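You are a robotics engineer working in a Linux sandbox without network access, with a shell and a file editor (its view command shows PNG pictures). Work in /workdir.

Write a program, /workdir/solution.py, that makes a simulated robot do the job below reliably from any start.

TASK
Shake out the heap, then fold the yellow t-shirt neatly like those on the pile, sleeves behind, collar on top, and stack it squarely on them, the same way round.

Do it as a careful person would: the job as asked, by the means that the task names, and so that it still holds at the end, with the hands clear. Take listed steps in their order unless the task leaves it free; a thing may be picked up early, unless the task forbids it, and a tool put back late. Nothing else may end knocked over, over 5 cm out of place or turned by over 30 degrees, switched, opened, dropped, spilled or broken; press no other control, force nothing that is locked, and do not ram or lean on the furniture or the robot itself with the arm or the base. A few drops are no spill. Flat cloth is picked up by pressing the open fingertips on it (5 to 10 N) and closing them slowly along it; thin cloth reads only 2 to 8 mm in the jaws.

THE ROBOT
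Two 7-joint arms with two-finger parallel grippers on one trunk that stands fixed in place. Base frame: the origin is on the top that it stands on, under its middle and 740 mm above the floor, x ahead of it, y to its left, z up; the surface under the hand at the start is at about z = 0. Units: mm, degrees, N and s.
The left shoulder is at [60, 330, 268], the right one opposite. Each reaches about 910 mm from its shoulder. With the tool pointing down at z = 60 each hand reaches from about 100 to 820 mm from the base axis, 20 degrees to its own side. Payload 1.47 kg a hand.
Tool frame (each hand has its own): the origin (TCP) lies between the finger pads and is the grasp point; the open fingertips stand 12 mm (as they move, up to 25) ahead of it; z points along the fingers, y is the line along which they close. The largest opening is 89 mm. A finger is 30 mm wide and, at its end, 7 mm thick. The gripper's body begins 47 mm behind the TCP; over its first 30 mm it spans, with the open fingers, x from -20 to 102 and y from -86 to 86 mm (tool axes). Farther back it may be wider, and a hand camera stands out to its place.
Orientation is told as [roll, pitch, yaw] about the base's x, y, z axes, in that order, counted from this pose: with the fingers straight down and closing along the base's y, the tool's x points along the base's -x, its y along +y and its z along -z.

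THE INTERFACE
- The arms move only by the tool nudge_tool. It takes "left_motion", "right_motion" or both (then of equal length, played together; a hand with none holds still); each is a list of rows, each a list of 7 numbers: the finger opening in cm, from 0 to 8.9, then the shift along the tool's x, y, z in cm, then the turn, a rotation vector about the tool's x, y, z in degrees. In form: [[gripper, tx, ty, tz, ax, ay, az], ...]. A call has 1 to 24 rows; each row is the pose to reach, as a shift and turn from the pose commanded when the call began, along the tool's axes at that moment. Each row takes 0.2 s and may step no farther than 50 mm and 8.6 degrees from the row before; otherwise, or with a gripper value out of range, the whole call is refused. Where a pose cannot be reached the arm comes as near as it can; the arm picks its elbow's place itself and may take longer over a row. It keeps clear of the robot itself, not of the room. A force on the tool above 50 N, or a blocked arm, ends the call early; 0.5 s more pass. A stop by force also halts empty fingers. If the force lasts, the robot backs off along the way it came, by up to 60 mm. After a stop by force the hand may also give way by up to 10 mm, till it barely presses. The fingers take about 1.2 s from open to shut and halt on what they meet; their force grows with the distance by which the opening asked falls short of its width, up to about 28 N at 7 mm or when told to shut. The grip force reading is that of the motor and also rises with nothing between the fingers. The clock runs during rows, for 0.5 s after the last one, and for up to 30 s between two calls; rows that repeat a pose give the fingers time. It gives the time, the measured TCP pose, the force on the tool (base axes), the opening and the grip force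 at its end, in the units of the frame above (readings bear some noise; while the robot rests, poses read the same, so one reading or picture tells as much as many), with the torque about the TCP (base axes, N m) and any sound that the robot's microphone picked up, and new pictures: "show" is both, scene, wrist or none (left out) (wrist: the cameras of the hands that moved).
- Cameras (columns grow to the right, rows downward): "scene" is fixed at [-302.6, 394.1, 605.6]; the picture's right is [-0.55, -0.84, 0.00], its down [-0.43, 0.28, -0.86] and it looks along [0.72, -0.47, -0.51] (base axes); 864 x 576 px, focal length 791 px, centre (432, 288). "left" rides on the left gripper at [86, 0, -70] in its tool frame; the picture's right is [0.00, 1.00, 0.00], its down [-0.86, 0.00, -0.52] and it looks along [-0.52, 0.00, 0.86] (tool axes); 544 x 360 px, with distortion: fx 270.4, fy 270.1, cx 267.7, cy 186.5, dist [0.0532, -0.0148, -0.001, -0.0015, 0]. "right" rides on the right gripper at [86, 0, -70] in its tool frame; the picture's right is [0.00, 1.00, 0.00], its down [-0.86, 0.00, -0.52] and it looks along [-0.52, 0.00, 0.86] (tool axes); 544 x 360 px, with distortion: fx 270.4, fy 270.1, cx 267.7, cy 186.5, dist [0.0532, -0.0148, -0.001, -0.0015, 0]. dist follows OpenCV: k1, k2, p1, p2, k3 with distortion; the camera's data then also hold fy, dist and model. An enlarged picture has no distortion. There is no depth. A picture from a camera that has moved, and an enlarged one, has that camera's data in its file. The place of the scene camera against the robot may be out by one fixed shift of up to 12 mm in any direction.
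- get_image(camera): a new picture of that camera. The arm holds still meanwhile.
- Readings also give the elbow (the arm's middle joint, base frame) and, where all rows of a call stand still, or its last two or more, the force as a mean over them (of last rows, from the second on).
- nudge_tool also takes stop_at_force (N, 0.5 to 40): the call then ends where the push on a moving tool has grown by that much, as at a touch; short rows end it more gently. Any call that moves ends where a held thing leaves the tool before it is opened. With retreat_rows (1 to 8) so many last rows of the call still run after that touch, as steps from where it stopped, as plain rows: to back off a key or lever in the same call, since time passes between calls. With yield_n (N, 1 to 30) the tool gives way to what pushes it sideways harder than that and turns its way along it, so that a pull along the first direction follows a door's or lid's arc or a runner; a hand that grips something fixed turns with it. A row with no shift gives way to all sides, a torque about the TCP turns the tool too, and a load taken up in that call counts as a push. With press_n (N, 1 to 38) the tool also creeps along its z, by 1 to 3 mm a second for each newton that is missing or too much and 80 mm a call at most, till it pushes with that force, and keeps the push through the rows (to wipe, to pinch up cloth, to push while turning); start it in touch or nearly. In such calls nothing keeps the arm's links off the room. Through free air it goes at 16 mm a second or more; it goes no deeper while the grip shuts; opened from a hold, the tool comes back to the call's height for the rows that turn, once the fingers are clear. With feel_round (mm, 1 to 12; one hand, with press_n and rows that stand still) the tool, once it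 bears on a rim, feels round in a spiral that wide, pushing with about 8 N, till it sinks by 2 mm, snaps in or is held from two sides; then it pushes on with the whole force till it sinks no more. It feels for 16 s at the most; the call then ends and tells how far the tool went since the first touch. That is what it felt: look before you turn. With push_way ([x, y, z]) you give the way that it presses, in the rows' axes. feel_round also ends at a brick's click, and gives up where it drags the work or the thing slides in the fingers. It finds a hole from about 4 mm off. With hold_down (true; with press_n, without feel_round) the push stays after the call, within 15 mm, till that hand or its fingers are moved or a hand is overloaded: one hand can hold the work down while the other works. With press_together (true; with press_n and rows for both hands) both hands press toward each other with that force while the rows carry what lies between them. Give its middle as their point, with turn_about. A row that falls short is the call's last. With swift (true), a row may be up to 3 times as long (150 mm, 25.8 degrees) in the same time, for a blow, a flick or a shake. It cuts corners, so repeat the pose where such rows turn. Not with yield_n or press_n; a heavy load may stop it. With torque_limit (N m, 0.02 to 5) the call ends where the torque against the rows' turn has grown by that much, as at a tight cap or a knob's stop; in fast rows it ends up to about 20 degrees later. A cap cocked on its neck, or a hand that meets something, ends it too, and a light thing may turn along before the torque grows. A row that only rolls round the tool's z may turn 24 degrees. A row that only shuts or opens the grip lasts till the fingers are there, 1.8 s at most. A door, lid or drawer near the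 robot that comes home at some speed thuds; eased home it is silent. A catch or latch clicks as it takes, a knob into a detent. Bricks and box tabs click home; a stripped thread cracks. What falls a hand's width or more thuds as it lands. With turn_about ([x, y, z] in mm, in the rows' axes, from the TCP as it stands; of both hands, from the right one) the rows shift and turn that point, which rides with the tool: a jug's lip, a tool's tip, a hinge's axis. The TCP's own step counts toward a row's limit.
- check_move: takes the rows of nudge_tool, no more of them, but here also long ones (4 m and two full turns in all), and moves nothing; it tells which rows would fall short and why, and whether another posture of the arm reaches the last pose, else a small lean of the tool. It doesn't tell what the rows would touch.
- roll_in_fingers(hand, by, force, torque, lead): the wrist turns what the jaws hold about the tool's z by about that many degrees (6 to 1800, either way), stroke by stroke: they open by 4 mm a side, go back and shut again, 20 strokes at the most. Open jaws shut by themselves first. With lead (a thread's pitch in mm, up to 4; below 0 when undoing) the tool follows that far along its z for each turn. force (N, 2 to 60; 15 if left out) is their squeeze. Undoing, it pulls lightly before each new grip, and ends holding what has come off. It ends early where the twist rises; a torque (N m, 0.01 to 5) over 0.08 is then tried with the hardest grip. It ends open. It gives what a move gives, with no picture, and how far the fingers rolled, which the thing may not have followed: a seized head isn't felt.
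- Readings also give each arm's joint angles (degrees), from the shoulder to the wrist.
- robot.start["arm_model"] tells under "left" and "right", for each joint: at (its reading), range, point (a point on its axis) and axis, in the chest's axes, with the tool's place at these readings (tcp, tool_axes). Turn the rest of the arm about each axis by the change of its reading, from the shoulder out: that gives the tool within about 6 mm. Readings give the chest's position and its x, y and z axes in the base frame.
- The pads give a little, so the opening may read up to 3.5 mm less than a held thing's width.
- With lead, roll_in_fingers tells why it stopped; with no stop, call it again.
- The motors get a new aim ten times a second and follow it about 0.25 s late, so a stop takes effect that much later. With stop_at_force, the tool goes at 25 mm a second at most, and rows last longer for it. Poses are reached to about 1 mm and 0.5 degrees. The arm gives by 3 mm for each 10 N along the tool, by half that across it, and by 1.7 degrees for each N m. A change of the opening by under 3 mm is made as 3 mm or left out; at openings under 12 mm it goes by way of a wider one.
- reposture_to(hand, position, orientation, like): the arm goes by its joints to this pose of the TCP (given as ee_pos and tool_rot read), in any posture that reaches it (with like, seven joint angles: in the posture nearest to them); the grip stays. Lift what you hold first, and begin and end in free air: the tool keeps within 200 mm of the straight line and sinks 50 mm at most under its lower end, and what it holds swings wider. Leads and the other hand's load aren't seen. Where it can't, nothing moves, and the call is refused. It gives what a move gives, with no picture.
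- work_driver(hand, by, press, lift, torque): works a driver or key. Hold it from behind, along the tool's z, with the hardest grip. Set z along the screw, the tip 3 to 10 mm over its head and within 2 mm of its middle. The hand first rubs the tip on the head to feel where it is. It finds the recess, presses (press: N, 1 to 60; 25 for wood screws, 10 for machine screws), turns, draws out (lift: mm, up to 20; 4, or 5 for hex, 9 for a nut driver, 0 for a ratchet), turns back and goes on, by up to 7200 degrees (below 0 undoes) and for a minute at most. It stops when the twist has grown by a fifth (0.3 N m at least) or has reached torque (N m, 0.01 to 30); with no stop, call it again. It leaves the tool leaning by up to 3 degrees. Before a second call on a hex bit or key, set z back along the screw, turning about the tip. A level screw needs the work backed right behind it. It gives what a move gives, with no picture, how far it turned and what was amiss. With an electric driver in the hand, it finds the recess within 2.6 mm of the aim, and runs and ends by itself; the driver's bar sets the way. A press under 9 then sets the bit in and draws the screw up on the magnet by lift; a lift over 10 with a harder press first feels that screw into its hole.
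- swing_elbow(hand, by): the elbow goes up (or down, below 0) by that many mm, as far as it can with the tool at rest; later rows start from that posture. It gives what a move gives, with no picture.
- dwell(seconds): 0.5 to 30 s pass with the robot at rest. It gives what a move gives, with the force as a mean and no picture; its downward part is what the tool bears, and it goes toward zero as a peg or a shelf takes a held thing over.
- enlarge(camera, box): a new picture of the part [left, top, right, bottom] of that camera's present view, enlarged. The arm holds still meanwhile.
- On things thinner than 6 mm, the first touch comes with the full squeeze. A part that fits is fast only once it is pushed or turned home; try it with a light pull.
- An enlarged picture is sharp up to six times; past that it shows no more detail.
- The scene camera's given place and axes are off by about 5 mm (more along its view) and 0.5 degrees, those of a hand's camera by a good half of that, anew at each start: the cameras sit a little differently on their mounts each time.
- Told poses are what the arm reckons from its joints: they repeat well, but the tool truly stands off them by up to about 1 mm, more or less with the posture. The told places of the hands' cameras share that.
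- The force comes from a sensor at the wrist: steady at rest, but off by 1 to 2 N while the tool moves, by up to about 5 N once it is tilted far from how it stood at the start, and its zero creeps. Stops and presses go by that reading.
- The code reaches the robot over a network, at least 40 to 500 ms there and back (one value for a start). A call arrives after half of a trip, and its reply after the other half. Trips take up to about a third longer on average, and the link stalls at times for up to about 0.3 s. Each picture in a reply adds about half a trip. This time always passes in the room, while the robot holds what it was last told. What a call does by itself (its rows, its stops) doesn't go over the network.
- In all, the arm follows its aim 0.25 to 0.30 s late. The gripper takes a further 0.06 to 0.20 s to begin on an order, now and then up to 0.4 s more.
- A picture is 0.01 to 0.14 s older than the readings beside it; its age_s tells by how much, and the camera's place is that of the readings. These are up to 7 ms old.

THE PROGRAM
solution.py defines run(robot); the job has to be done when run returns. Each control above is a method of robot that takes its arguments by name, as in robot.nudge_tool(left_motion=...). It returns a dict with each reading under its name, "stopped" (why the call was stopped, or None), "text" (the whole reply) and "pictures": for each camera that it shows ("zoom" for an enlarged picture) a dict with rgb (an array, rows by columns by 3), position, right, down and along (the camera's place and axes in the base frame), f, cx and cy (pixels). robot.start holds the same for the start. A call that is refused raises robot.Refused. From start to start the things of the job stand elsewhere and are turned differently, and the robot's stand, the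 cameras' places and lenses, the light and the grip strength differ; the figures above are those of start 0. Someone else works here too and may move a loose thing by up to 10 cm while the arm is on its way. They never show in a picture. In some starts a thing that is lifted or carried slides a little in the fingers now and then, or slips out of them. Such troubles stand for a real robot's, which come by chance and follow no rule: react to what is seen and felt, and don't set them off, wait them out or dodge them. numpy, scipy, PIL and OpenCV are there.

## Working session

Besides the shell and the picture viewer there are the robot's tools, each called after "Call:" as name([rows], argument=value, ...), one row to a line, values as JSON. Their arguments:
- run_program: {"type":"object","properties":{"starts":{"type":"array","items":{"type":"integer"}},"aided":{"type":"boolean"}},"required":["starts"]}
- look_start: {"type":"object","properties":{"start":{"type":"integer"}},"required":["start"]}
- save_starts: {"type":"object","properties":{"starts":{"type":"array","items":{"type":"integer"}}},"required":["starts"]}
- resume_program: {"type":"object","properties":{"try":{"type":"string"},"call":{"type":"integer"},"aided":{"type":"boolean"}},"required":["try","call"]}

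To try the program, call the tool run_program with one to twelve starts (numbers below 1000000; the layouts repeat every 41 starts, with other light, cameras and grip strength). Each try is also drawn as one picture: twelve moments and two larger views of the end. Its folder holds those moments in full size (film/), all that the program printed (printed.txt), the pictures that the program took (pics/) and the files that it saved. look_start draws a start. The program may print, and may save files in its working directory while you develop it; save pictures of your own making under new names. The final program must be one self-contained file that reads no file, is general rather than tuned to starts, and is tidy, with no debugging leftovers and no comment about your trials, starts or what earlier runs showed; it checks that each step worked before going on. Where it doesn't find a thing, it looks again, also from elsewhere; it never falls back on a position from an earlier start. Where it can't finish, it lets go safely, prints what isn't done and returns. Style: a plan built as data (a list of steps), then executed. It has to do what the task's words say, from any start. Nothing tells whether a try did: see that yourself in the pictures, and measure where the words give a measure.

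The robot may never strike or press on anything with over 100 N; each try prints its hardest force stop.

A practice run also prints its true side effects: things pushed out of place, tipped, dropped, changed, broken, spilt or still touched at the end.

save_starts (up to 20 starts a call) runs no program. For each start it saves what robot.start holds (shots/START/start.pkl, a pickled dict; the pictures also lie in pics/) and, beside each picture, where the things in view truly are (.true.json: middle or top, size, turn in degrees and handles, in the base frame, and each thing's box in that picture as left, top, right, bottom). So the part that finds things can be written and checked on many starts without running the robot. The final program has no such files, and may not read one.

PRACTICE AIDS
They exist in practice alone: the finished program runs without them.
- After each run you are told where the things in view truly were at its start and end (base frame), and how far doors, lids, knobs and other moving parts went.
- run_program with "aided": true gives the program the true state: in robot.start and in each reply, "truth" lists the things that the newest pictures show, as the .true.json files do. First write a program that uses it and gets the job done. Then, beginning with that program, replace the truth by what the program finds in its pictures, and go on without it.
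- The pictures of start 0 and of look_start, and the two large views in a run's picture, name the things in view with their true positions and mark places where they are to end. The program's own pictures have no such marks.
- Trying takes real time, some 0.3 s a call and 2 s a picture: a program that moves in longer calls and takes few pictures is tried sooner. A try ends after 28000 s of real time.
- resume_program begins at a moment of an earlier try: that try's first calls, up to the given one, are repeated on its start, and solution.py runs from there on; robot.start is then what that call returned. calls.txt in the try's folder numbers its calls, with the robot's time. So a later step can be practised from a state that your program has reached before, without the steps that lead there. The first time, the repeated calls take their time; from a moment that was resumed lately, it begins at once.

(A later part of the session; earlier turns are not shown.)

```bash
cd /workdir && cat src/c_shapes.py src/d_hands.py
```

```text
class Frame:
    """Places on a garment: u from its collar toward its hem, v to the left of that."""

    def __init__(self, collar, angle):
        self.collar, self.angle = np.asarray(collar, float), angle
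        self.along = heading(angle)
        self.side = across(self.along)

    def place(self, u, v=0.0):
        return self.collar + np.multiply.outer(u, self.along) + np.multiply.outer(v, self.side)

    def local(self, places):
        offset = np.asarray(places) - self.collar
        return offset @ self.along, offset @ self.side


class Patch:
    """One piece of cloth in a top view."""

    def __init__(self, view, mask):
        self.view, self.grid, self.mask = view, view.grid, mask
        self.places = self.grid.places(mask)
        self.rim = self.grid.places(mask & ~ndimage.binary_erosion(mask))
        self.middle = self.places.mean(0)
        self.area = len(self.places) * self.grid.cell**2
        inner, outer = ndimage.distance_transform_edt(mask), ndimage.distance_transform_edt(~mask)
        self.depth_map = np.where(mask, inner - 0.5, 0.5 - outer) * self.grid.cell

    def depth(self, places):
        """How far inside the cloth these places are; below zero outside."""
        return self.grid.sample(self.depth_map, places)

    def tip(self, direction, near=None):
        """The part of the rim, or of the rim near a place, that lies farthest in that direction."""
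        reach = self.rim @ unit(direction)
        if near is not None:
            reach = reach - 3 * np.maximum(np.linalg.norm(self.rim - near, axis=1) - 60, 0)
        return self.rim[reach > reach.max() - 3].mean(0)

    def far_ends(self):
        """The two tips that lie farthest apart."""
        ways = [heading(angle) for angle in range(0, 180, 2)]
        way = max(ways, key=lambda way: np.ptp(self.rim @ way))
        return self.tip(way), self.tip(-way)

    def inward(self, tip, by):
        """A place on the cloth that far in from a tip."""
        near = self.places[np.linalg.norm(self.places - tip, axis=1) < 2 * by]
        return tip - by * unit(tip - near.mean(0))

    def edge(self, start, way):
        """Where a line from a place on the cloth last leaves it."""
        line = start + np.outer(np.arange(0, 320.0), way)
        on_cloth = np.flatnonzero(self.depth(line) > 0)
        return line[on_cloth[-1]] if len(on_cloth) else line[0]


SHIRT_LENGTH, SHIRT_HALF_WIDTH, COLLAR_HALF_WIDTH = 425, 161, 58
SHOULDER_POINT, ARMPIT = (36, 143), 185
PACKET_LENGTH, PACKET_HALF_WIDTH = 224, 92


def shirt_edges(folded_sides=()):
    """Points along the neck, shoulders, sides and hem of the shirt, as (u, v), with these sides folded in."""
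    neck = [((11, 0), (8, 35), 2), ((SHIRT_LENGTH, 60), (SHIRT_LENGTH, 10), 3)]
    open_side = [((0, COLLAR_HALF_WIDTH), SHOULDER_POINT, 7), ((SHIRT_LENGTH, 126), (SHIRT_LENGTH, 80), 3),
                 ((ARMPIT + 45, SHIRT_HALF_WIDTH), (SHIRT_LENGTH - 30, SHIRT_HALF_WIDTH), 10)]
    folded_side = [((0, COLLAR_HALF_WIDTH), (8, 75), 2), ((45, PACKET_HALF_WIDTH), (SHIRT_LENGTH - 30, PACKET_HALF_WIDTH), 14)]
    return np.vstack([np.linspace(*line) * [1, side] for side in (1, -1)
                      for line in neck + (folded_side if side in folded_sides else open_side)])


def fit_outline(patch, folded_sides=(), angles=(0, 180)):
    """The frame in which the shirt's edges best follow the patch's rim, and by how much they miss it."""
    edges = shirt_edges(folded_sides)

    def misses(values):
        return patch.depth(Frame(values[:2], values[2]).place(*edges.T))

    def guess(angle):
        return [*(patch.middle - Frame((0, 0), angle).place(210, -35 * sum(folded_sides))), angle]

    fits = [optimize.least_squares(misses, guess(angle), loss="soft_l1", f_scale=4, diff_step=1e-3,
                                   x_scale=[1, 1, 0.3], max_nfev=30) for angle in angles]
    best = min(fits, key=lambda fit: fit.cost)
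    return Frame(best.x[:2], best.x[2]), np.abs(best.fun)


def front_neckline(patch, frame):
    """How dark the strongest line is that runs where the low neckline of the front would."""
    lines, v = patch.view.creases(), np.linspace(-40, 40, 33)
    return max(np.median(patch.grid.sample(lines, frame.place(u - 0.014 * v**2, v + shift)))
               for u in range(58, 84, 2) for shift in range(-10, 11, 2))


def hem_corners(patch, toward):
    """The two corners of the end of the cloth that lies in that direction, by the hand on their side."""
    return {hand: patch.tip(toward + [0, 0.8 * SIDE[hand]]) for hand in HANDS}


PINCH_FORCE = 7
AMPLE_ROOM = 18
SHOULDER_TURN = 70
LONGEST_SPAN = 615


def wrist_and_elbow(hand, pose):
    """Roughly how far the wrist is from the shoulder's axis and from the shoulder, and the elbow's x."""
    tool = pose.axes[:, 2]
    flange = pose.place - 269 * tool - [*SHOULDER[hand], 268]
    out = np.array([*unit(flange[:2]), 0])
    wrist = flange - 76 * unit(np.cross(tool, np.cross(out, tool)))
    radius, span = wrist @ out, np.linalg.norm(wrist)
    bend = np.arccos(np.clip((298**2 + span**2 - 351**2) / (2 * 298 * span), -1, 1))
    return radius, span, SHOULDER[hand][0] + out[0] * 298 * np.cos(np.arctan2(wrist[2], radius) + bend)


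def eased(hand, pose, way=(1.0, 0.0)):
    """The pose, leant along that line just enough for the arm to be neither cramped nor stretched."""
    way = np.asarray(way) * (1 if (pose.xy - SHOULDER[hand]) @ way >= 0 else -1)
    stretched = wrist_and_elbow(hand, pose)[1] > LONGEST_SPAN
    for lean in range(0, 44, 2):
        leant = pose.but(lean=pose.lean + lean * (-way if stretched else way))
        radius, span, elbow_x = wrist_and_elbow(hand, leant)
        if radius > 145 and elbow_x > -35 and span <= LONGEST_SPAN:
            break
    return leant


def wrist_turn(hand, pose):
    """The last joint's turn from its stop, 0 to 360."""
    out = (pose.place - 269 * pose.axes[:, 2])[:2] - SHOULDER[hand]
    return (pose.yaw - angle_of(out)) * SIDE[hand]


def wound(hand, way, period=180):
    """The way with each further half or whole turn of the jaws that the wrist allows."""
    ways = [[pose.but(yaw=pose.yaw + period * k) for pose in way] for k in range(-4, 5)]
    return [way for way in ways if all(8 < wrist_turn(hand, pose) < 352 for pose in way)]


def staged(ways, breaks):
    """The ways cut before these way points, where the elbows are to be raised."""
    cuts = [0, *breaks, None]
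    return [{hand: way[start:end] for hand, way in ways.items()} for start, end in zip(cuts, cuts[1:])]


def camera_gap(ways):
    """A quick measure of the room between each hand's camera and the other hand."""
    gaps = []
    for poses in zip(*ways.values()):
        cameras = [pose.place + pose.axes @ [86, 0, -70] for pose in poses]
        bodies = [pose.place + pose.axes @ [0, 0, -70] for pose in poses]
        gaps += [np.linalg.norm(cameras[0] - cameras[1]) - 54]
        gaps += [np.linalg.norm(camera - body) - 65 for camera, body in zip(cameras, bodies[::-1])]
    return min(gaps)


class Hands(Arms):
    """Cloth handling with one hand or both."""

    def routes(self, goals):
        """Ways through free air to these poses: straight, or turning the hands while they are well apart."""
        def apart(hand, like, x=None):
            x = np.clip(like.x, 210, 450) if x is None else x
            return eased(hand, Pose.at((x, 170 * SIDE[hand]), 260, like.yaw, grip=goals[hand].grip))

        now = self.pose
        yield {hand: [goal] for hand, goal in goals.items()}
        yield {hand: [apart(hand, goal), goal] for hand, goal in goals.items()}
        yield {hand: [apart(hand, now[hand]), goal] for hand, goal in goals.items()}
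        yield {hand: [apart(hand, now[hand]), apart(hand, now[hand], 345), apart(hand, goal, 345), apart(hand, goal), goal]
               for hand, goal in goals.items()}

    def roomiest(self, options, stages_of=lambda option: [option]):
        """The first option with ample room, else the one with the most; None if all are too tight."""
        rated = []
        for option in options:
            stages = stages_of(option)
            rated.append((self.room(*stages), option))
            if rated[-1][0] >= AMPLE_ROOM and self.reachable(stages[0]):
                return option
        rated = sorted((pair for pair in rated if 0 < pair[0] < AMPLE_ROOM), key=lambda pair: -pair[0])
        return next((option for _, option in rated[:6] if self.reachable(stages_of(option)[0])), None)

    def travel(self, route, **options):
        """Moves empty hands through free air."""
        self.move({hand: way + way[-1:] for hand, way in route.items()}, step=60, turn=14, swift=True, **options)

    def go_to(self, goals, **options):
        route = self.roomiest(self.routes(goals))
        if route is None:
            for hand in goals:
                self.raise_elbow(hand)
            route = self.roomiest(self.routes(goals))
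        if route is None:
            raise Setback("no free way for the arms")
        self.travel(route, **options)

    def approach(self, plans, breaks=()):
        """Brings the hands over the start of the best of these plans, and returns it with its turn of the jaws."""
        def stages(option):
            route, ways = option
            first, *rest = staged(ways, breaks)
            return [{hand: route[hand] + way for hand, way in first.items()}, *rest]

        def options():
            for plan in plans:
                turned = [{}]
                for hand, way in plan.items():
                    turned = [{**ways, hand: option} for ways in turned for option in wound(hand, way)]
                for ways in turned:
                    if len(ways) == 1 or camera_gap(ways) > 0:
                        for route in self.routes({hand: self.hover(hand, way[0]) for hand, way in ways.items()}):
                            yield route, ways

        best = self.roomiest(options(), stages)
        if best is None:
            raise Setback("out of reach")
        self.travel(best[0])
        return best[1]

    def upright(self, hand, pose, shoulder_turn=None):
        """The joints that reach a pose with the elbow at its highest, or with the shoulder turned as given."""
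        bearing = -SIDE[hand] * angle_of((pose.place - 269 * pose.axes[:, 2])[:2] - SHOULDER[hand])
        joints = self.arm[hand].solve(np.array([bearing, 10, 0, 100, 0, 90, wrist_turn(hand, pose) - 180]), pose, 1.0)
        if shoulder_turn is None:
            return joints
        return self.arm[hand].solve(joints + (shoulder_turn - joints[0]) * np.array([1, 0, -1, 0, 0, 0, 0]), pose)

    def swing_room(self, hand, joints):
        """The least gap while the arm goes by its joints to that posture."""
        way = np.linspace(self.joints(hand), joints, 12)[1:]
        other = OTHER[hand]
        return room_left({hand: np.array([self.arm[hand].balls(stop, OPEN) for stop in way]),
                          other: self.arm[other].balls(self.joints(other), OPEN)[None]})

    def swing(self, hand, pose, joints):
        """Takes an empty hand to a pose by way of its joints."""
        turn = Rotation.from_matrix(pose.axes @ DOWN).as_euler("xyz", degrees=True)
        try:
            self.reply = self.robot.reposture_to(hand=hand, position=pose.place.tolist(), orientation=turn.tolist(),
                                                 like=joints.tolist())
        except self.robot.Refused as refusal:
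            raise Setback(str(refusal)) from refusal
        self.read_pose(hand, pose.yaw, self.pose[hand].grip)

    def square_elbows(self):
        """Brings the arms back to the posture in which the elbows give way sideways, not backward."""
        for hand in HANDS:
            if abs(self.joints(hand)[0] - SHOULDER_TURN) > 14:
                self.swing(hand, self.pose[hand], self.upright(hand, self.pose[hand], SHOULDER_TURN))

    @staticmethod
    def touching(xy, surface, yaw, lean=(0, 0), opening=0):
        """The pose in which the fingertips meet a level surface at this place."""
        pose = Pose.at(xy, 0, yaw, lean, opening)
        axes = pose.axes
        tips = axes[:, 2] * finger_reach(opening)
        drop = abs(axes[2, 0]) * 15 + abs(axes[2, 1]) * (opening / 2 + 7)
        return pose.but(xy=pose.xy - tips[:2], z=surface - tips[2] + drop)

    def pinch_pose(self, hand, xy, closing, opening=40, surface=3):
        """Fingertips on the cloth at this place, closing along that line."""
        yaw = angle_of(closing) - 90
        lean = eased(hand, self.touching(xy, surface, yaw, opening=opening), across(unit(closing))).lean
        return self.touching(xy, surface, yaw, lean, opening)

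    @staticmethod
    def hover(hand, pose):
        return eased(hand, pose.raised(85))

    def pinch(self, poses, force=PINCH_FORCE, slide=(0, 0)):
        """Presses the open fingertips on the cloth and closes them along it, the hands sliding meanwhile."""
        self.move({hand: [pose.raised(25), pose.raised(4)] for hand, pose in poses.items()}, step=35)
        shares = (0.3, 0.65, 1, 1) if np.any(slide) else (0,)
        self.play({hand: [self.pose[hand]] * 2 + [self.pose[hand].but(xy=self.pose[hand].xy + share * np.asarray(slide), grip=0)
                                                  for share in shares] for hand in poses}, press_n=force)
        self.check_hold(poses)

    def check_hold(self, hands):
        for hand in hands:
            if self.width(hand) < 0.4:
                raise Setback(f"the {hand} hand holds nothing")

    def release(self, opening=45, sweep=(0, 0)):
        """Opens both hands and lifts them off; with a sweep they first brush the edge that they held flat."""
        self.move({hand: [self.pose[hand].but(grip=opening)] for hand in HANDS})
        swept = {hand: pose.but(xy=pose.xy + sweep) for hand, pose in self.pose.items()}
        options = [{hand: [pose, pose.but(xy=pose.xy + 0.2 * np.asarray(sweep)).raised(25),
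                           self.hover(hand, pose.but(xy=pose.xy + [3 * ahead, 0], lean=pose.lean + [ahead, 0]))]
                    for hand, pose in swept.items()} for ahead in (0, 10, 20)]
        self.move(max(options, key=lambda ways: min(self.room(ways), AMPLE_ROOM)), step=18 if np.any(sweep) else 45)
```

```bash
cd /workdir && cat src/e_pile.py
```

```text
class Block(namedtuple("Block", "middle angle length width")):
    """A folded shirt from above, or arrays of its poses with x and y first; the angle points from collar to fold."""

    @property
    def along(self):
        return heading(self.angle)

    def place(self, u, v=0.0):
        return Frame(self.middle, self.angle).place(u, v)

    def stop(self, index):
        return self._replace(middle=self.middle[:, index], angle=self.angle[index])

    def behind(self, face, gap=0):
        """Where the fingers stand that push it in this direction, counted from its own."""
        return self.middle - heading(self.angle + face) * ((self.width if face % 180 else self.length) / 2 + 15 + gap)

    def gap_to(self, place):
        u, v = (np.abs(((place - self.middle) * way).sum(0)) for way in (self.along, across(self.along)))
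        return np.hypot(np.maximum(u - self.length / 2, 0), np.maximum(v - self.width / 2, 0))

    def is_near(self, other, distance, turn):
        return np.linalg.norm((self.middle - other.middle) / distance) < 1 and abs(wrap(self.angle - other.angle)) < turn


def block_around(patch, angle_near=None):
    """The rectangle that a folded shirt fills, squared to its straight edges."""
    (x, y), sizes, angle = cv2.minAreaRect(patch.rim.astype(np.float32))
    angle = angle + 90 * (sizes[1] > sizes[0]) if angle_near is None else wrap(angle, angle_near, 90)
    middle = np.array([x, y])
    for _ in range(2):
        frame = Frame(middle, angle)
        stations = np.linspace(-65, 65, 14)
        sides = [[side * frame.local(patch.edge(frame.place(u), side * frame.side))[1] for u in stations] for side in (1, -1)]
        left, right = (np.polyfit(stations, side, 1) for side in sides)
        u = frame.local(patch.rim)[0]
        middle = frame.place((u.max() + u.min()) / 2, (left[1] - right[1]) / 2)
        angle += np.degrees(left[0] - right[0]) / 2
    return Block(middle, angle, np.ptp(u), left[1] + right[1])


def collar_lines(patch, block):
    """How strong the lines are in the middle of the collar's end, and of the other end."""
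    u, v = Frame(block.middle, block.angle).local(patch.places)
    lines = patch.view.creases()[patch.mask]
    inner = (patch.depth(patch.places) > 12) & (np.abs(v) < 55)
    return [lines[inner & (end * u > block.length / 2 - 75)].std() for end in (-1, 1)]


FOOT_RADIUS, UPRIGHT_REACH, WRIST_SHIFT = 65, 226, 4.6
BENCH_HALF_WIDTH, LANE_X, STAGE = 375, 275, (355, 250)
PIVOT_LEAD, MOST_SLIP, MOST_CURVE = 35, 7, 0.3
MOST_SIDE_LEAN, BACK_LEAN = 9, 4


def pushed(block, face, length, slip, first_curve, last_curve):
    """The block's poses under steady two-finger pushes, one push for each of the values.

    A point a little ahead of its middle can be steered like a car, with a little slip to the side.
    """
    share = np.linspace(0, 1, 11)[:, None]
    angles = block.angle + length * share * (first_curve + (last_curve - first_curve) * share / 2)
    steps = heading((angles[1:] + angles[:-1]) / 2 + face + slip) * length / 10
    leads = PIVOT_LEAD * heading(angles + face)
    gone = np.pad(np.cumsum(steps, 1), ((0, 0), (1, 0), (0, 0)))
    return block._replace(middle=block.middle.reshape(2, 1, -1) + leads[:, :1] + gone - leads, angle=angles)


def cramping(block, face, foot, bare):
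    """How much too near its foot the pushing arm's wrist is, and how much a lean to the left would help that."""
    out = block.behind(face, (not bare) * BACK_LEAN * WRIST_SHIFT) - foot
    reach = np.linalg.norm(out, axis=0)
    return UPRIGHT_REACH - reach, (across(heading(block.angle + face)) * out).sum(0) / reach


def first_pushes(hand, block, goal, lane, bare):
    """The face and the poses of the first push of each good way to the goal in one or two pushes, the best first.

    Beside the bench the pile's middle stays behind the lane's x; a bare pile is not pushed from the bench's middle.
    """
    foot = SHOULDER[hand][:, None, None]

    def miss(end):
        off = np.linalg.norm([*(end.middle.T - goal.middle).T, 2.5 * wrap(end.angle - goal.angle)], axis=0)
        return off + 2 * np.maximum(off - 12, 0)

    def paths(values, faces):
        start = block
        for face, part in zip(faces, values.reshape(len(faces), 4, -1)):
            path = pushed(start, face, *part)
            start = path.stop(-1)
            yield face, path, part

    def cost(values, faces):
        total = 0
        for face, path, (length, slip, *curves) in paths(values, faces):
            (x, y), (cramp, sideways) = path.middle, cramping(path, face, foot, bare)
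            faults = [FOOT_RADIUS + 15 - path.gap_to(foot), 0.15 * (cramp + 10),
                      2 * (cramp - WRIST_SHIFT * MOST_SIDE_LEAN * np.abs(sideways)),
                      10 * (path.behind(face, 165)[0] - WORKPLACE_X[1]), x - max(block.middle[0], goal.middle[0] + 22),
                      np.minimum(x - lane, np.abs(y) - BENCH_HALF_WIDTH), STAGE[1] - 15 - np.abs(y),
                      bare * (190 - np.abs(path.behind(face)[1]))]
            effort = 8 + length * (0.02 + 0.0005 * slip**2 + 0.4 * np.square(curves).sum(0))
            total += np.maximum(faults, 0).sum((0, 1)) + effort
        return total + miss(path.stop(-1))

    limits = [(15, 500), (-MOST_SLIP, MOST_SLIP), (-MOST_CURVE, MOST_CURVE), (-MOST_CURVE, MOST_CURVE)]
    fits = []
    for faces in ([face, *then] for face in (0, 90, 180, 270) for then in ([], [face + 90], [face - 90])):
        fit = optimize.differential_evolution(cost, limits * len(faces), args=(faces,), popsize=20, maxiter=120, tol=0.02,
                                              seed=0, polish=False, vectorized=True, updating="deferred")
        face, path, _ = next(paths(fit.x, faces))
        fits.append((fit.fun, face, [block._replace(middle=middle, angle=angle)
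                                     for middle, angle in zip(path.middle[..., 0].T, path.angle[:, 0])]))
    fits.sort(key=lambda fit: fit[0])
    return [(face, path) for total, face, path in fits if total < min(fits[0][0] + 50, miss(block))]


def drawn_up(hand, pose):
    """A pose above this one, with the wrist leant away from the arm's foot when it is near to it, but not backward."""
    out = pose.xy - SHOULDER[hand]
    return pose.raised(140).but(lean=np.maximum(unit(out), [0, -1]) * np.clip((360 - np.linalg.norm(out)) / 5, 0, 28))


class Mover(Hands):
    """Looks at the pile and slides it over the table with one hand."""

    def swing_over(self, hand, ways):
        """Swings the hand to the start of the roomiest of these ways, and returns that way; None if all are too tight."""
        rated = []
        for way in ways:
            joints = self.upright(hand, way[0])
            room = self.room({hand: way}, postures={hand: (way[0], joints)})
            rated.append((min(room, self.swing_room(hand, joints), AMPLE_ROOM), way, joints))
            if rated[-1][0] == AMPLE_ROOM:
                break
        room, way, joints = max(rated, key=lambda option: option[0], default=(0, None, None))
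        if room <= 0:
            return None
        self.swing(hand, way[0], joints)
        return way

    def view_from_above(self, hand, place, z):
        """A top view of what lies at that place and height, without the bench's middle."""
        bearing = angle_of(place - SHOULDER[hand])
        yaws = [bearing + SIDE[hand] * turn for turn in (25, 55, 85, 335, 305)]
        if not self.swing_over(hand, [[Pose.at(place + 44 * heading(yaw), 400, yaw, 28 * heading(yaw), OPEN)] for yaw in yaws]):
            raise Setback("no free way to look at the pile")
        self.move({hand: [self.pose[hand].but(grip=OPEN)]}, show="wrist")
        grid = Grid(place[0] + np.array([-330, 330]), np.sort(SIDE[hand] * np.array([120, abs(place[1]) + 330])), 1.5)
        return TopView([Photo(self.reply["pictures"][hand])], grid, z)

    def stroke(self, hand, face, path, bare):
        """The ways of a hand that pushes a block through these poses; its camera may pass over a bare pile."""
        def side_lean(stop):
            cramp, sideways = cramping(stop, face, SHOULDER[hand], bare)
            return np.sign(sideways) * np.clip(cramp / WRIST_SHIFT / max(abs(sideways), 0.3), 0, MOST_SIDE_LEAN)

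        opening = np.interp(max(abs(side_lean(stop)) for stop in path), [3, MOST_SIDE_LEAN], [OPEN, 60])

        def behind(stop, gap=0):
            ahead = heading(stop.angle + face)
            lean = side_lean(stop) * across(ahead) - (not bare) * BACK_LEAN * ahead
            return self.touching(stop.behind(face, gap), 2, stop.angle + face, lean, opening)

        first, last = behind(path[0], 35), behind(path[-1], 20)
        way = [drawn_up(hand, first), first, *map(behind, path), last, drawn_up(hand, last)]
        return wound(hand, way, 180 if bare else 360)

    def push(self, hand, block, goal, lane, bare):
        """Slides the block toward the goal with the open fingertips; returns where it should be, None if no push helps."""
        for face, path in first_pushes(hand, block, goal, lane, bare):
            way = self.swing_over(hand, self.stroke(hand, face, path, bare))
            if way:
                self.move({hand: way[1:2]})
                self.move({hand: way[2:]}, step=28)
                return path[-1]
        return None
```

```bash
cd /workdir && cat src/f_folder.py
```

```text
HANG_X = 310
SLEEVE_HANG, HEM_HANG = 410, 465
SLEEVE_LAYS = {1: (110, 480), -1: (530, 180)}
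HEM_LAYS = {1: (100, 485), -1: (525, 130)}

Flap = namedtuple("Flap", "edge crease landing")


def abreast(twists, middle, z, half, line=90):
    """Both hands holding the shirt, on a line that runs from the right one to the left one."""
    return {hand: eased(hand, Pose.at(np.add(middle, SIDE[hand] * half * heading(line)), z, twists[hand] + line))
            for hand in HANDS}


def in_turn(*stations):
    return {hand: [station[hand] for station in stations] for hand in HANDS}


def lowering(twists, start, end, z, half, line=90):
    """The stations at which a shirt that hangs from this height is drawn out on the table."""
    run = np.subtract(end, start)
    return [abreast(twists, start, z + 15, half, line),
            *(abreast(twists, start + 0.96 * share * run, z + (42 - z) * share, half, line) for share in np.linspace(0, 1, 5)),
            abreast(twists, end, 33, half, line)]


class Folder(Mover):
    """Shakes, lays, folds and carries the shirt with both hands."""

    def lifting(self, spots, closing, opening, slide=(0, 0)):
        """The stations of a pinch at these spots and just above it, and the hands' turn against their line."""
        pinches = {hand: self.pinch_pose(hand, spots[hand], closing, opening) for hand in HANDS}
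        lifted = {hand: eased(hand, pose.but(xy=pose.xy + slide, z=110, grip=0)) for hand, pose in pinches.items()}
        line = wrap(angle_of(spots["left"] - spots["right"]), 90)
        return [pinches, lifted], {hand: pose.yaw - line for hand, pose in pinches.items()}

    def hang(self, spots, closing, opening, z, half, slide=(0, 0)):
        """Lifts the shirt by two spots till it hangs freely between the hands; returns their turn against their line."""
        stations, twists = self.lifting(spots, closing, opening, slide)
        ways = self.approach([in_turn(*stations, abreast(twists, (HANG_X, 0), z, half))])
        self.pinch({hand: way[0] for hand, way in ways.items()}, slide=slide)
        self.move({hand: way[1:] for hand, way in ways.items()})
        self.check_hold(HANDS)
        return {hand: way[-1].yaw - 90 for hand, way in ways.items()}

    def shake_and_lay(self, twists, z, half, lay_from, lay):
        """Shakes the hanging shirt and draws it out on the table, from one x to another."""
        hold = dict(self.pose)
        strokes = [(30, -50), (-30, 30), (30, -50), (-30, 30), (0, 0), (0, 0)]
        self.move({hand: [hold[hand].but(x=HANG_X + ahead, y=SIDE[hand] * half, z=z + up) for ahead, up in strokes]
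                   for hand in HANDS}, step=140, swift=True)
        ways = in_turn(*lowering(twists, (lay[0], 0), (lay[1], 0), lay_from, half))
        if self.room(ways) < AMPLE_ROOM:
            for hand in HANDS:
                self.raise_elbow(hand)
        self.move(ways, step=35)
        self.check_hold(HANDS)
        self.release()

    def shake_by_sleeves(self, patch, tips, direction):
        """Hangs the shirt taut between these tips, shakes it and lays it away from the robot (1) or toward it (-1)."""
        span = tips["left"] - tips["right"]
        spots = {hand: patch.inward(tips[hand], 24) for hand in HANDS}
        twists = self.hang(spots, across(span), 44, SLEEVE_HANG, max(150, np.linalg.norm(span) / 2 - 35))
        self.play(self.divide(in_turn(abreast(twists, (HANG_X, 0), SLEEVE_HANG, 270)), 10, 7), stop_at_force=2)
        half = (self.pose["left"].y - self.pose["right"].y) / 2 - 5
        self.shake_and_lay(twists, SLEEVE_HANG, half, 375, SLEEVE_LAYS[direction])

    def shake_by_hem(self, patch, direction):
        """Hangs the shirt by its hem, which lies in that direction along x, and lays it flat with the hem there again."""
        toward = np.array([direction, 0.0])
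        corners = hem_corners(patch, toward)
        hem = unit(corners["left"] - corners["right"])
        inward = across(hem) * -np.sign(across(hem) @ toward)
        spots = {hand: patch.edge(corners[hand] - 22 * SIDE[hand] * hem + 60 * inward, -inward) + 15 * inward
                 for hand in HANDS}
        half = np.linalg.norm(spots["left"] - spots["right"]) / 2
        twists = self.hang(spots, inward, 40, HEM_HANG, half, slide=20 * inward)
        self.shake_and_lay(twists, HEM_HANG, half + 2, 440, HEM_LAYS[direction])

    def turn_by_sleeves(self, patch, tips):
        """Lays the shirt down a quarter turn round; returns where each hand has left its sleeve."""
        spots = {hand: patch.inward(tips[hand], 24) for hand in HANDS}
        stations, twists = self.lifting(spots, across(tips["left"] - tips["right"]), 44)
        plans = []
        for side in (1, -1):
            start, end, turn = (HANG_X + 10, -150 * side), (HANG_X, 100 * side), 90 * side
            plans.append(in_turn(*stations, abreast(twists, (HANG_X + 10, 0), 370, 165),
                                 abreast(twists, np.multiply(start, [1, 0.5]), 370, 165, 90 + turn / 2),
                                 *lowering(twists, start, end, 340, 165, 90 + turn)))
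        ways = self.approach(plans)
        self.pinch({hand: way[0] for hand, way in ways.items()})
        self.move({hand: way[1:] for hand, way in ways.items()}, step=35)
        self.check_hold(HANDS)
        self.release()
        return {hand: way[-1].xy for hand, way in ways.items()}

    def fold(self, flaps, way, surface, draw=0):
        """Pinches two places on an edge, draws the cloth back that far and carries them that way over their creases."""
        opening, inset, sweep = 40, 12, 35
        slide = way * opening / 2

        def arc(hand, flap, splay):
            spot = flap.edge + inset * way
            first = self.pinch_pose(hand, spot, way, opening, surface)
            poses = [self.touching(spot, surface, first.yaw, first.lean + splay, opening)]
            radius = (flap.crease - spot - slide) @ way
            for share in np.linspace(0, 1, 7):
                xy = spot + slide + way * (radius * (1 - np.cos(np.pi * share)) - draw)
                z = surface + share * (flap.landing - surface) + (0.8 * radius + 6) * np.sin(np.pi * share)
                poses.append(self.touching(xy, z, first.yaw, eased(hand, self.touching(xy, z, first.yaw, splay)).lean))
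            return poses + [self.hover(hand, poses[-1].but(xy=poses[-1].xy + sweep * way, grip=36))]

        apart = across(way) * np.sign(across(way) @ (flaps[0].edge - flaps[1].edge))
        orders = sorted((HANDS, HANDS[::-1]), key=lambda hands: -SIDE[hands[0]] * (apart[1] - apart[0] * way[1]))
        ways = self.approach([{hand: arc(hand, flap, sign * splay * apart) for hand, flap, sign in zip(hands, flaps, (1, -1))}
                              for hands in orders for splay in (0, 12)])
        self.pinch({hand: poses[0] for hand, poses in ways.items()}, slide=slide)
        self.move({hand: poses[1 if draw else 2:-1] for hand, poses in ways.items()}, step=25)
        self.check_hold(HANDS)
        self.release(36, sweep * way)

    def carry(self, patch, packet, pile, top):
        """Scoops up the packet by its fold, lets it hang and lays it on the pile, the fold coming down last."""
        lean, opening, depth = 45, 50, 22
        half, length, out = packet.width / 2 - 24, packet.length, packet.along
        turn = wrap(pile.angle - packet.angle, 0, 180)
        fold, high = packet.place(length / 2), top + length + 30
        end = pile.place(length / 2 - 30)
        start = end - pile.along * (length + 5)

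        def way(hand):
            def at(middle, z, turned=turn, lean=0):
                ahead = heading(packet.angle + turned)
                xy, yaw = middle + SIDE[hand] * (half + 3) * across(ahead), packet.angle + turned - 90
                pose = self.touching(xy, z, yaw, lean * ahead + 5 * SIDE[hand] * across(ahead))
                return self.touching(xy, z, yaw, eased(hand, pose).lean)

            under = patch.edge(packet.place(0, SIDE[hand] * half), out) - out * (depth + opening / 2 * np.cos(np.radians(lean)))
            scoop = self.touching(under, 2, packet.angle - 90, lean * out + 5 * SIDE[hand] * across(out), opening)
            rise = [at(fold - 20 * out, 45, 0, lean), at(fold - 40 * out, 0.7 * length, 0, 30), at(fold - 30 * out, high, 0, 18)]
            fall = [at(start + (end - start) * share, top + 14 + (length - 14) * (1 - share) * (1 + 0.3 * share))
                    for share in np.linspace(0, 1, 7)]
            off = fall[-1].but(xy=fall[-1].xy + 12 * pile.along, grip=34)
            return [scoop, *rise, at(start, high), *fall, off.raised(20), eased(hand, off.raised(100))]

        ways = self.approach([{hand: way(hand) for hand in HANDS}], breaks=[4])
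        before = {hand: poses[0].but(xy=poses[0].xy + (depth + 12) * out) for hand, poses in ways.items()}
        self.move({hand: [pose.raised(60), pose.raised(20), pose] for hand, pose in before.items()})
        self.move({hand: poses[:1] for hand, poses in ways.items()}, step=10)
        self.move({hand: [pose.but(grip=0)] for hand, pose in self.pose.items()})
        self.check_hold(HANDS)
        self.move({hand: poses[1:4] for hand, poses in ways.items()}, step=25)
        for hand in HANDS:
            self.raise_elbow(hand)
        self.check_hold(HANDS)
        self.move({hand: poses[4:-2] for hand, poses in ways.items()}, step=25)
        self.move({hand: [pose.but(grip=34)] for hand, pose in self.pose.items()})
        self.move({hand: poses[-2:] for hand, poses in ways.items()}, step=20)

    def let_go(self):
        """Puts down over the table whatever the hands hold, opens them and lifts them."""
        holding = [hand for hand in HANDS if not self.pose[hand].grip]
        shift = np.array([HANG_X, 0]) - np.mean([pose.xy for pose in self.pose.values()], axis=0)
        over = {hand: eased(hand, pose.but(xy=pose.xy + shift, lean=(0, 0))) for hand, pose in self.pose.items()}
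        stages = [lambda: {hand: [pose.but(grip=max(pose.grip, 45))] for hand, pose in self.pose.items()},
                  lambda: {hand: [eased(hand, pose.but(z=max(pose.z, 160)))] for hand, pose in self.pose.items()}]
        if any(self.pose[hand].z > 110 for hand in holding):
            stages.insert(0, lambda: {hand: [pose, eased(hand, pose.but(z=60))] for hand, pose in over.items()})
        for stage in stages:
            with suppress(Setback, self.robot.Refused):
                self.move(stage())
```

```bash
cd /workdir && cat src/g_job.py; cat dev/hem1.py; cat dev/dbg.py dev/dbg2.py dev/aid1.py
```

```text
BENCH = Grid((20, 620), (-390, 390), 1.5)
ROOM = Grid((-150, 620), (-800, 800), 4)
LOOKOUTS = ((330, 110), (260, 200), (400, 280))
PILE_TOP, PILE_SIZE = 42, {"length": 217, "width": 176}
HALF_FOLD_X = 342
MOST_PUSHES, MOST_SETBACKS = 6, 8


def lookout(hand, place=LOOKOUTS[0]):
    return Pose.at((place[0], SIDE[hand] * place[1]), 440, 0, (26, 0), OPEN)


class Job:
    """The steps of the job, and the checks that tell whether each has worked."""

    def __init__(self, robot):
        self.hands = Folder(robot)
        self.shirt = self.frame = self.packet = None
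        self.home = self.pile = self.pile_hand = None
        self.hem_side = -1

    def photos(self, place):
        hands = self.hands
        for hand in HANDS:
            if abs(hands.pose[hand].y) > 350 or abs(hands.joints(hand)[0] - SHOULDER_TURN) > 110:
                hands.swing(hand, lookout(hand), hands.upright(hand, lookout(hand), SHOULDER_TURN))
        hands.go_to({hand: lookout(hand, place) for hand in HANDS}, show="wrist")
        photos = [Photo(hands.reply["pictures"][hand]) for hand in HANDS]
        hands.square_elbows()
        return photos

    def look(self, z=3):
        """Finds the shirt on the table, from other places too if need be."""
        for place in LOOKOUTS:
            view = TopView(self.photos(place), BENCH, z)
            patches = [Patch(view, mask) for mask in view.patches(12000)]
            if patches:
                self.shirt = min(patches, key=lambda patch: abs(patch.middle[1]))
                return
        raise Setback("the shirt is not to be seen")

    def look_at_pile(self, place, angle=None, z=PILE_TOP):
        """The pile from above, as it shows; without an angle near its own, its collar tells which way it lies."""
        other = OTHER[self.pile_hand]
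        aside = Pose.at((400, 300 * SIDE[other]), 400, 25 * SIDE[other], (10, 0), OPEN)
        if np.linalg.norm(self.hands.pose[other].place - aside.place) > 20:
            self.hands.go_to({other: aside})
        for _ in range(3):
            view = self.hands.view_from_above(self.pile_hand, place, z)
            patches = [Patch(view, mask) for mask in view.patches(15000)]
            if not patches:
                break
            patch = min(patches, key=lambda patch: np.linalg.norm(patch.middle - place))
            if np.linalg.norm(patch.middle - place) < 70:
                block = block_around(patch, angle)
                near, far = collar_lines(patch, block)
                return block._replace(angle=block.angle + 180 * (angle is None and far > near))
            place = patch.middle
        raise Setback("the pile is not to be seen")

    def find_pile(self):
        for place in LOOKOUTS:
            view = TopView(self.photos(place), ROOM, PILE_TOP)
            patches = [Patch(view, mask) for mask in view.patches(8000)]
            if len(patches) > 1:
                middle = max((patch.middle for patch in patches), key=lambda middle: abs(middle[1]))
                self.pile_hand = "left" if middle[1] > 0 else "right"
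                self.pile = self.look_at_pile(middle)._replace(**PILE_SIZE)
                return
        raise Setback("the pile is not to be seen")

    def pile_is_known(self):
        return self.pile is not None

    @property
    def collar_side(self):
        """The end along x at which the collar of the open shirt has to lie, to end up like the pile's."""
        return 1 if self.pile.along[0] > 0 else -1

    def shake_out(self):
        self.look()
        tips = sorted(self.shirt.far_ends(), key=lambda tip: -tip[1])
        self.hands.shake_by_sleeves(self.shirt, dict(zip(HANDS, tips)), 1)
        self.hem_side = -1
        self.look()

    def hem_shows(self):
        corners = hem_corners(self.shirt, np.array([self.hem_side, 0.0]))
        return 250 < np.linalg.norm(corners["left"] - corners["right"]) < 350

    def spread(self):
        self.hands.shake_by_hem(self.shirt, self.hem_side)
        self.look()

    def lies_flat(self, folded_sides=()):
        angles = (0, 180) if not folded_sides else (self.frame.angle,)
        frame, misses = fit_outline(self.shirt, folded_sides, angles)
        if misses.mean() > 7 or misses.max() > 30:
            return False
        self.frame = frame
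        return True

    def sleeve_tips(self):
        tips = [self.shirt.tip(side * self.frame.side, self.frame.place(130, side * 200)) for side in (1, -1)]
        return dict(zip(HANDS, sorted(tips, key=lambda tip: -tip[1])))

    def shows_front(self):
        return front_neckline(self.shirt, self.frame) > 0.018

    def turn(self):
        """Turns the open shirt face down with its collar at the right end."""
        face_up, collar_right = self.shows_front(), self.frame.along[0] * self.collar_side < 0
        if collar_right and not face_up:
            return
        tips = self.sleeve_tips()
        if collar_right == face_up:
            left_at = self.hands.turn_by_sleeves(self.shirt, tips)
            self.look()
            tips = {OTHER[hand]: self.shirt.tip(left_at[hand] - left_at[OTHER[hand]], left_at[hand]) for hand in HANDS}
        self.hands.shake_by_sleeves(self.shirt, tips, self.collar_side)
        self.hem_side = -self.collar_side
        self.look()
        if self.hem_shows():
            self.spread()

    def lies_ready(self):
        return self.lies_flat() and self.frame.along[0] * self.collar_side < 0 and not self.shows_front()

    def fold_side(self, side, sleeve_landing):
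        frame, outward = self.frame, side * self.frame.side
        sleeve = np.clip(frame.local(self.shirt.tip(outward, frame.place(130, side * 200)))[0], 90, 150) - 15
        flaps = [Flap(self.shirt.edge(frame.place(u), outward), frame.place(u, side * (PACKET_HALF_WIDTH + bend)), landing)
                 for u, bend, landing in ((sleeve, 9, sleeve_landing), (SHIRT_LENGTH - 28, 6, 14))]
        self.hands.fold(flaps, -outward, 3)
        self.look(8)

    def fold_in_half(self):
        """Folds the far end over toward the robot, so that the collar's half has the packet's length."""
        frame = self.frame
        way = frame.along * self.collar_side
        crease = frame.place(frame.local(self.shirt.tip(-frame.along))[0] + PACKET_LENGTH + 8) - 5 * way
        flaps = [Flap(self.shirt.edge(frame.place(200, v), -way), crease, 26) for v in (72, -72)]
        self.hands.fold(flaps, way, 8, np.clip(HALF_FOLD_X - crease[0], 0, 60))
        self.look(22)

    def is_packet(self):
        self.packet = block_around(self.shirt, 0)
        return abs(self.packet.length - PACKET_LENGTH) < 22 and abs(self.packet.width - 2 * PACKET_HALF_WIDTH) < 22

    def stage(self):
        return self.pile._replace(middle=np.multiply(STAGE, [1, SIDE[self.pile_hand]]), angle=wrap(3 * SIDE[self.pile_hand], self.pile.angle, 180))

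    def push_pile(self, goal, top, distance, turn):
        """Pushes the pile toward a goal, looking after each push, till it is that near to it."""
        self.pile = self.look_at_pile(self.pile.middle, self.pile.angle, top)._replace(**PILE_SIZE)
        self.home = self.home or self.pile
        lane = max(self.home.middle[0] + 15, LANE_X)
        for _ in range(MOST_PUSHES):
            if self.pile.is_near(goal, distance, turn):
                return
            end = self.hands.push(self.pile_hand, self.pile, goal, lane, top == PILE_TOP)
            if end is None:
                return
            self.pile = self.look_at_pile(end.middle, end.angle, top)._replace(**PILE_SIZE)

    def push_pile_near(self):
        self.push_pile(self.stage(), PILE_TOP, (42, 22), 7)

    def pile_is_near(self):
        return self.pile.is_near(self.stage(), (65, 35), 13)

    def stack(self):
        self.look(22)
        if not self.is_packet():
            raise Setback("the packet has come undone")
        self.hands.carry(self.shirt, self.packet, self.pile, PILE_TOP)
        self.packet = self.look_at_pile(self.pile.middle, self.pile.angle, PILE_TOP + 20)

    def is_stacked(self):
        return self.packet.is_near(self.pile, 20, 10) and self.packet.length < 245 and self.packet.width < 215

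    def push_pile_back(self):
        self.push_pile(self.home, PILE_TOP + 20, 22, 10)

    def pile_is_back(self):
        return self.pile.is_near(self.home, 35, 20)


Step = namedtuple("Step", "name action check")

PLAN = [
    Step("find the pile", Job.find_pile, Job.pile_is_known),
    Step("shake out the heap", Job.shake_out, Job.hem_shows),
    Step("spread the shirt", Job.spread, Job.lies_flat),
    Step("turn it face down", Job.turn, Job.lies_ready),
    Step("fold one side in", partial(Job.fold_side, side=1, sleeve_landing=16), partial(Job.lies_flat, folded_sides=(1,))),
    Step("fold the other side in", partial(Job.fold_side, side=-1, sleeve_landing=28), partial(Job.lies_flat, folded_sides=(1, -1))),
    Step("fold it in half", Job.fold_in_half, Job.is_packet),
    Step("push the pile near", Job.push_pile_near, Job.pile_is_near),
    Step("stack the shirt", Job.stack, Job.is_stacked),
    Step("push the pile back", Job.push_pile_back, Job.pile_is_back),
]


def run(robot):
    job = Job(robot)
    for step in PLAN:
        try:
            step.action(job)
            if not step.check(job):
                print("check failed:", step.name)
        except (Setback, robot.Refused) as setback:
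            print(step.name, setback)
            job.hands.let_go()
            return

VARS = [dict(inset=15, lean=0, back=0), dict(inset=15, lean=20, back=0), dict(inset=15, lean=0, back=10),
        dict(inset=28, lean=0, back=10), dict(inset=22, lean=14, back=6), dict(inset=28, lean=20, back=0)]
def by_hem(s, patch, direction, inset, lean, back):
    toward = np.array([direction, 0.0])
    corners = hem_corners(patch, toward)
    hem = unit(corners["left"] - corners["right"])
    inward = across(hem) * -np.sign(across(hem) @ toward)
    spots = {hand: patch.edge(corners[hand] - 22 * SIDE[hand] * hem + 60 * inward, -inward) + inset * inward for hand in HANDS}
    half = np.linalg.norm(spots["left"] - spots["right"]) / 2
    twists = s.hang(spots, inward, 40, HEM_HANG, half, slide=20 * inward)
    half += 2; z = HEM_HANG; lay = (100, 500 - inset)
    hold = dict(s.pose)
    strokes = [(30, -50), (-30, 30), (30, -50), (-30, 30), (0, 0), (0, 0)]
    s.move({hand: [hold[hand].but(x=HANG_X + ahead, y=SIDE[hand] * half, z=z + up) for ahead, up in strokes] for hand in HANDS}, step=140, swift=True)
    st = lowering(twists, (lay[0], 0), (lay[1], 0), 440, half)
    if back:
        st[-1:] = [abreast(twists, (lay[1], 0), 46, half), abreast(twists, (lay[1] - back, 0), 31, half)]
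        st[-3] = abreast(twists, (lay[1] - 15, 0), 50, half)
    for k, share in ((-1, 1), (-2, 1), (-3, 1 if back else 0.5)):
        st[k] = {h: p.but(lean=p.lean - share * lean * toward, x=p.x - share * lean * 0.4 * direction) for h, p in st[k].items()}
    s.move(in_turn(*st), step=35)
    s.check_hold(HANDS)
    s.release()

def trial(job):
    k = ticket('hem1')
    job.look()
    tips = dict(zip(HANDS, sorted(job.shirt.far_ends(), key=lambda tip: -tip[1])))
    for n in range(3):
        job.hands.shake_by_sleeves(job.shirt, tips, -1); job.look()
        v = (k + 2 * n) % 6; log('=====', 'var%d' % v, VARS[v])
        by_hem(job.hands, job.shirt, 1, **VARS[v]); job.look()
        log('===== sleeves')
        if not job.lies_flat(): log('NOT FLAT'); return
        tips = job.sleeve_tips()
PLAN[:] = [Step('trial', trial, lambda j: True)]


import os, time, json
START = int(os.getcwd().split('start')[-1].split('_')[0]) if 'start' in os.getcwd() else 0
LOG = open('log.txt', 'a'); T0 = time.time()
def log(*a):
    LOG.write(' '.join(str(np.round(x, 1).tolist()) if isinstance(x, (np.ndarray, float, np.floating)) else str(x) for x in a) + '\n'); LOG.flush()
class Spy:
    def __init__(s, r):
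        import pickle
        if 'arm_model' not in r.start: r.start['arm_model'] = pickle.load(open(f'/workdir/shots/{START}/start.pkl', 'rb'))['arm_model']
        s.r = r; s.start = r.start; s.Refused = r.Refused; s.n = 0; s.truth = {t['name']: t for t in r.start.get('truth') or []}
    def __getattr__(s, name):
        def call(**k):
            s.n += 1
            try: d = getattr(s.r, name)(**k)
            except s.r.Refused as e:
                log(f'#{s.n} {name} REFUSED', e); raise
            for t in d.get('truth') or []: s.truth[t['name']] = t
            if name == 'check_move' and 'every' in d['text']: pass
            elif name == 'check_move': log(f'#{s.n} check', d['text'][:260].replace('\n', ';'))
            elif 'left_ee_pos' in d:
                hs = [h for h in HANDS if h + '_motion' in k or k.get('hand') == h]
                log(f"#{s.n} [{time.time()-T0:.0f}s t={d['time']}] {name[:5]}", {a: (np.round(b).astype(int).tolist() if a == 'like' else b) for a, b in k.items() if 'motion' not in a and b != 'none' and a not in ('position', 'orientation', 'hand')} or '', 'STOP ' + d['stopped'] if d['stopped'] else '',
                    *[f"| {h[0]} {np.round(d[h+'_ee_pos']).astype(int).tolist()} {np.round(d[h+'_tool_rot']).astype(int).tolist()} F{d[h+'_force']} w{d[h+'_width']} e{d[h+'_elbow'][0]:.0f} j{','.join(str(round(x)) for x in d[h+'_joint angles'])}" for h in hs])
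                hp = [l for l in d['text'].split('\n') if 'hardest' in l]
                if hp and hp != getattr(s, 'hp', None): s.hp = hp; log('    HARDEST', hp)
                if 'short' in d['text']: log('    SHORT', d['text'].split('time:')[0][:300])
                if 'sound' in d['text'] or 'heard' in d['text']: log('    SOUND', [l for l in d['text'].split('\n') if 'sound' in l or 'heard' in l])
            return d
        return call
    def shirt(s):
        t = s.truth.get('yellow t-shirt')
        if t: log('    truth', t['own_corners'], 'box', t['corners'], 'neck', t['neck'], 'open', t['lies_open'], 'top', t['top_z'])
        return t
    def face_down(s):
        c = np.array(s.truth['yellow t-shirt']['own_corners'])[:, :2]
        return (c[:, 0] * np.roll(c[:, 1], -1) - c[:, 1] * np.roll(c[:, 0], -1)).sum() < 0
_room = Arms.room
def room(s, *ways, **k):
    r = _room(s, *ways, **k)
    if k and r < 18: log('    room', round(r), why(s, *ways, **k))
    s.tried = getattr(s, 'tried', []) + [(r, ways)]; s.rooms = getattr(s, 'rooms', []) + [round(r)]; return r
Arms.room = room
_roomiest = Hands.roomiest
def roomiest(s, *a):
    s.rooms = []; s.tried = []; t = time.process_time(); r = _roomiest(s, *a)
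    if len(s.rooms) > 1 or r is None or s.rooms[0] < 25: log('    rooms', s.rooms, f'{time.process_time()-t:.1f}s')
    if s.rooms and max(s.rooms) < 12: log('    why', why(s, *max(s.tried, key=lambda p: p[0])[1]))
    return r
Hands.roomiest = roomiest
def why(H, *stages, postures={}):
    poses = dict(H.pose); Q = {h: H.joints(h) for h in HANDS}; out = []
    for h, p in postures.items(): poses[h], Q[h] = p
    for sn, ways in enumerate(stages):
        tracks = H.divide(ways, 45, 14, poses); n = len(next(iter(tracks.values()))); B = {}
        for h in HANDS:
            q = Q[h]; bs = []; worst = (999,); T = tracks.get(h, [poses[h]] * n); qs = []
            if sn and h in ways: q = H.arm[h].elbow_raised(q)
            for i, p in enumerate(T):
                q, b, sl = H.arm[h].follow(q, [p]); bs.append(b[0]); qs.append(np.round(q).astype(int).tolist())
                if sl < worst[0]: worst = (round(sl), i, qs[-1], np.round(p).astype(int).tolist())
            B[h] = np.array(bs); Q[h] = q; poses[h] = T[-1]
            if worst[0] < 3: out.append((sn, h, 'joint', worst))
            r = Arm.RADII; fx = fixed_balls(); k = len(Arm.HAND_BALLS)
            for name, g in (('fixed', np.linalg.norm(B[h][:, :k, None] - fx[:, :3], axis=3) - r[:k, None] - fx[:, 3]), ('rear', B[h][..., 0] - r - WORKPLACE_X[0]), ('front', WORKPLACE_X[1] - B[h][..., 0] - r), ('table', B[h][:, :1, 2] - r[0])):
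                if g.min() < 15:
                    i = np.unravel_index(g.argmin(), g.shape); out.append((sn, h, name, round(g.min()), [int(x) for x in i], np.round(T[i[0]]).astype(int).tolist(), qs[i[0]]))
        g = np.linalg.norm(B['left'][:, :, None] - B['right'][:, None], axis=3) - r[:, None] - r
        if g.min() < 15:
            i = np.unravel_index(g.argmin(), g.shape); out.append((sn, 'arms', round(g.min()), [int(x) for x in i], [np.round(t[i[0]]).astype(int).tolist() for t in tracks.values()]))
    return out

def ticket(name):
    for k in range(1000):
        try: os.mkdir(f'/tmp/ticket_{name}_{k}'); return k
        except FileExistsError: pass

_swing_room = Hands.swing_room
def swing_room(s, h, q):
    r = _swing_room(s, h, q)
    if r < 18: log('    swing room', round(r), np.round(s.joints(h)).tolist(), np.round(q).tolist())
    return r
Hands.swing_room = swing_room

def piles(H):
    ts = sorted((t for t in H.reply.get('truth') or [] if t['name'].startswith('folded')), key=lambda t: -t['centre'][2])
    if ts: log('    piles', [(t['centre'], wrap(t['yaw'] - 90)) for t in ts])
    H.robot.shirt()
def traced(cls, name, after=None):
    f = getattr(cls, name) if cls else globals()[name]
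    def g(*a, **k):
        r = f(*a, **k); after(r, *a, **k); return r
    setattr(cls, name, g) if cls else globals().__setitem__(name, g)
traced(Job, 'look', lambda r, j, *a: (j.hands.robot.shirt(), log('LOOK', j.shirt.middle, round(j.shirt.area))))
traced(Job, 'look_at_pile', lambda b, j, *a: (piles(j.hands), log('PILE', b.middle, wrap(b.angle), b.length, b.width, 'expected', *a[:2])))
traced(None, 'fit_outline', lambda r, p, *a: log('FIT', a[0] if a else '', r[0].collar, r[0].angle, 'miss', r[1].mean(), r[1].max()))
traced(None, 'block_around', lambda b, p, *a: log('BLOCK', *b))
traced(None, 'collar_lines', lambda c, *a: log('COLLAR', np.array(c, float) * 100))
traced(None, 'hem_corners', lambda c, *a: log('HEM', c['left'], c['right'], np.linalg.norm(c['left'] - c['right'])))
traced(Mover, 'stroke', lambda r, s, h, face, path, low: log('PUSH', face, path[0].middle, wrap(path[0].angle), '->', path[-1].middle, wrap(path[-1].angle), 'r', min(np.linalg.norm(p.behind(face) - SHOULDER[h]) for p in path)))
def announce(step):
    def action(job): log('=====', step.name); step.action(job)
    def check(job):
        ok = step.check(job); log('CHECK', step.name, 'ok' if ok else 'FAILED'); return ok
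    return step._replace(action=action, check=check)
PLAN[:] = map(announce, PLAN)
_print = print
def print(*a): log('PRINT', *a); _print(*a)
_run = run
def run(robot):
    try: _run(Spy(robot))
    except Exception:
        import traceback; log(traceback.format_exc()); raise
    log('END')

_neck = front_neckline
def front_neckline(p, f):
    r = _neck(p, f); log('NECK', r * 1000); return r
_front = Job.shows_front
def shows_front(j):
    r = _front(j); R = j.hands.robot
    log('FACE', ('up' if r else 'down') if not R.truth else 'down' if R.face_down() else 'up', j.frame.collar, j.frame.angle, 'seen', r)
    return r
Job.shows_front = shows_front
```

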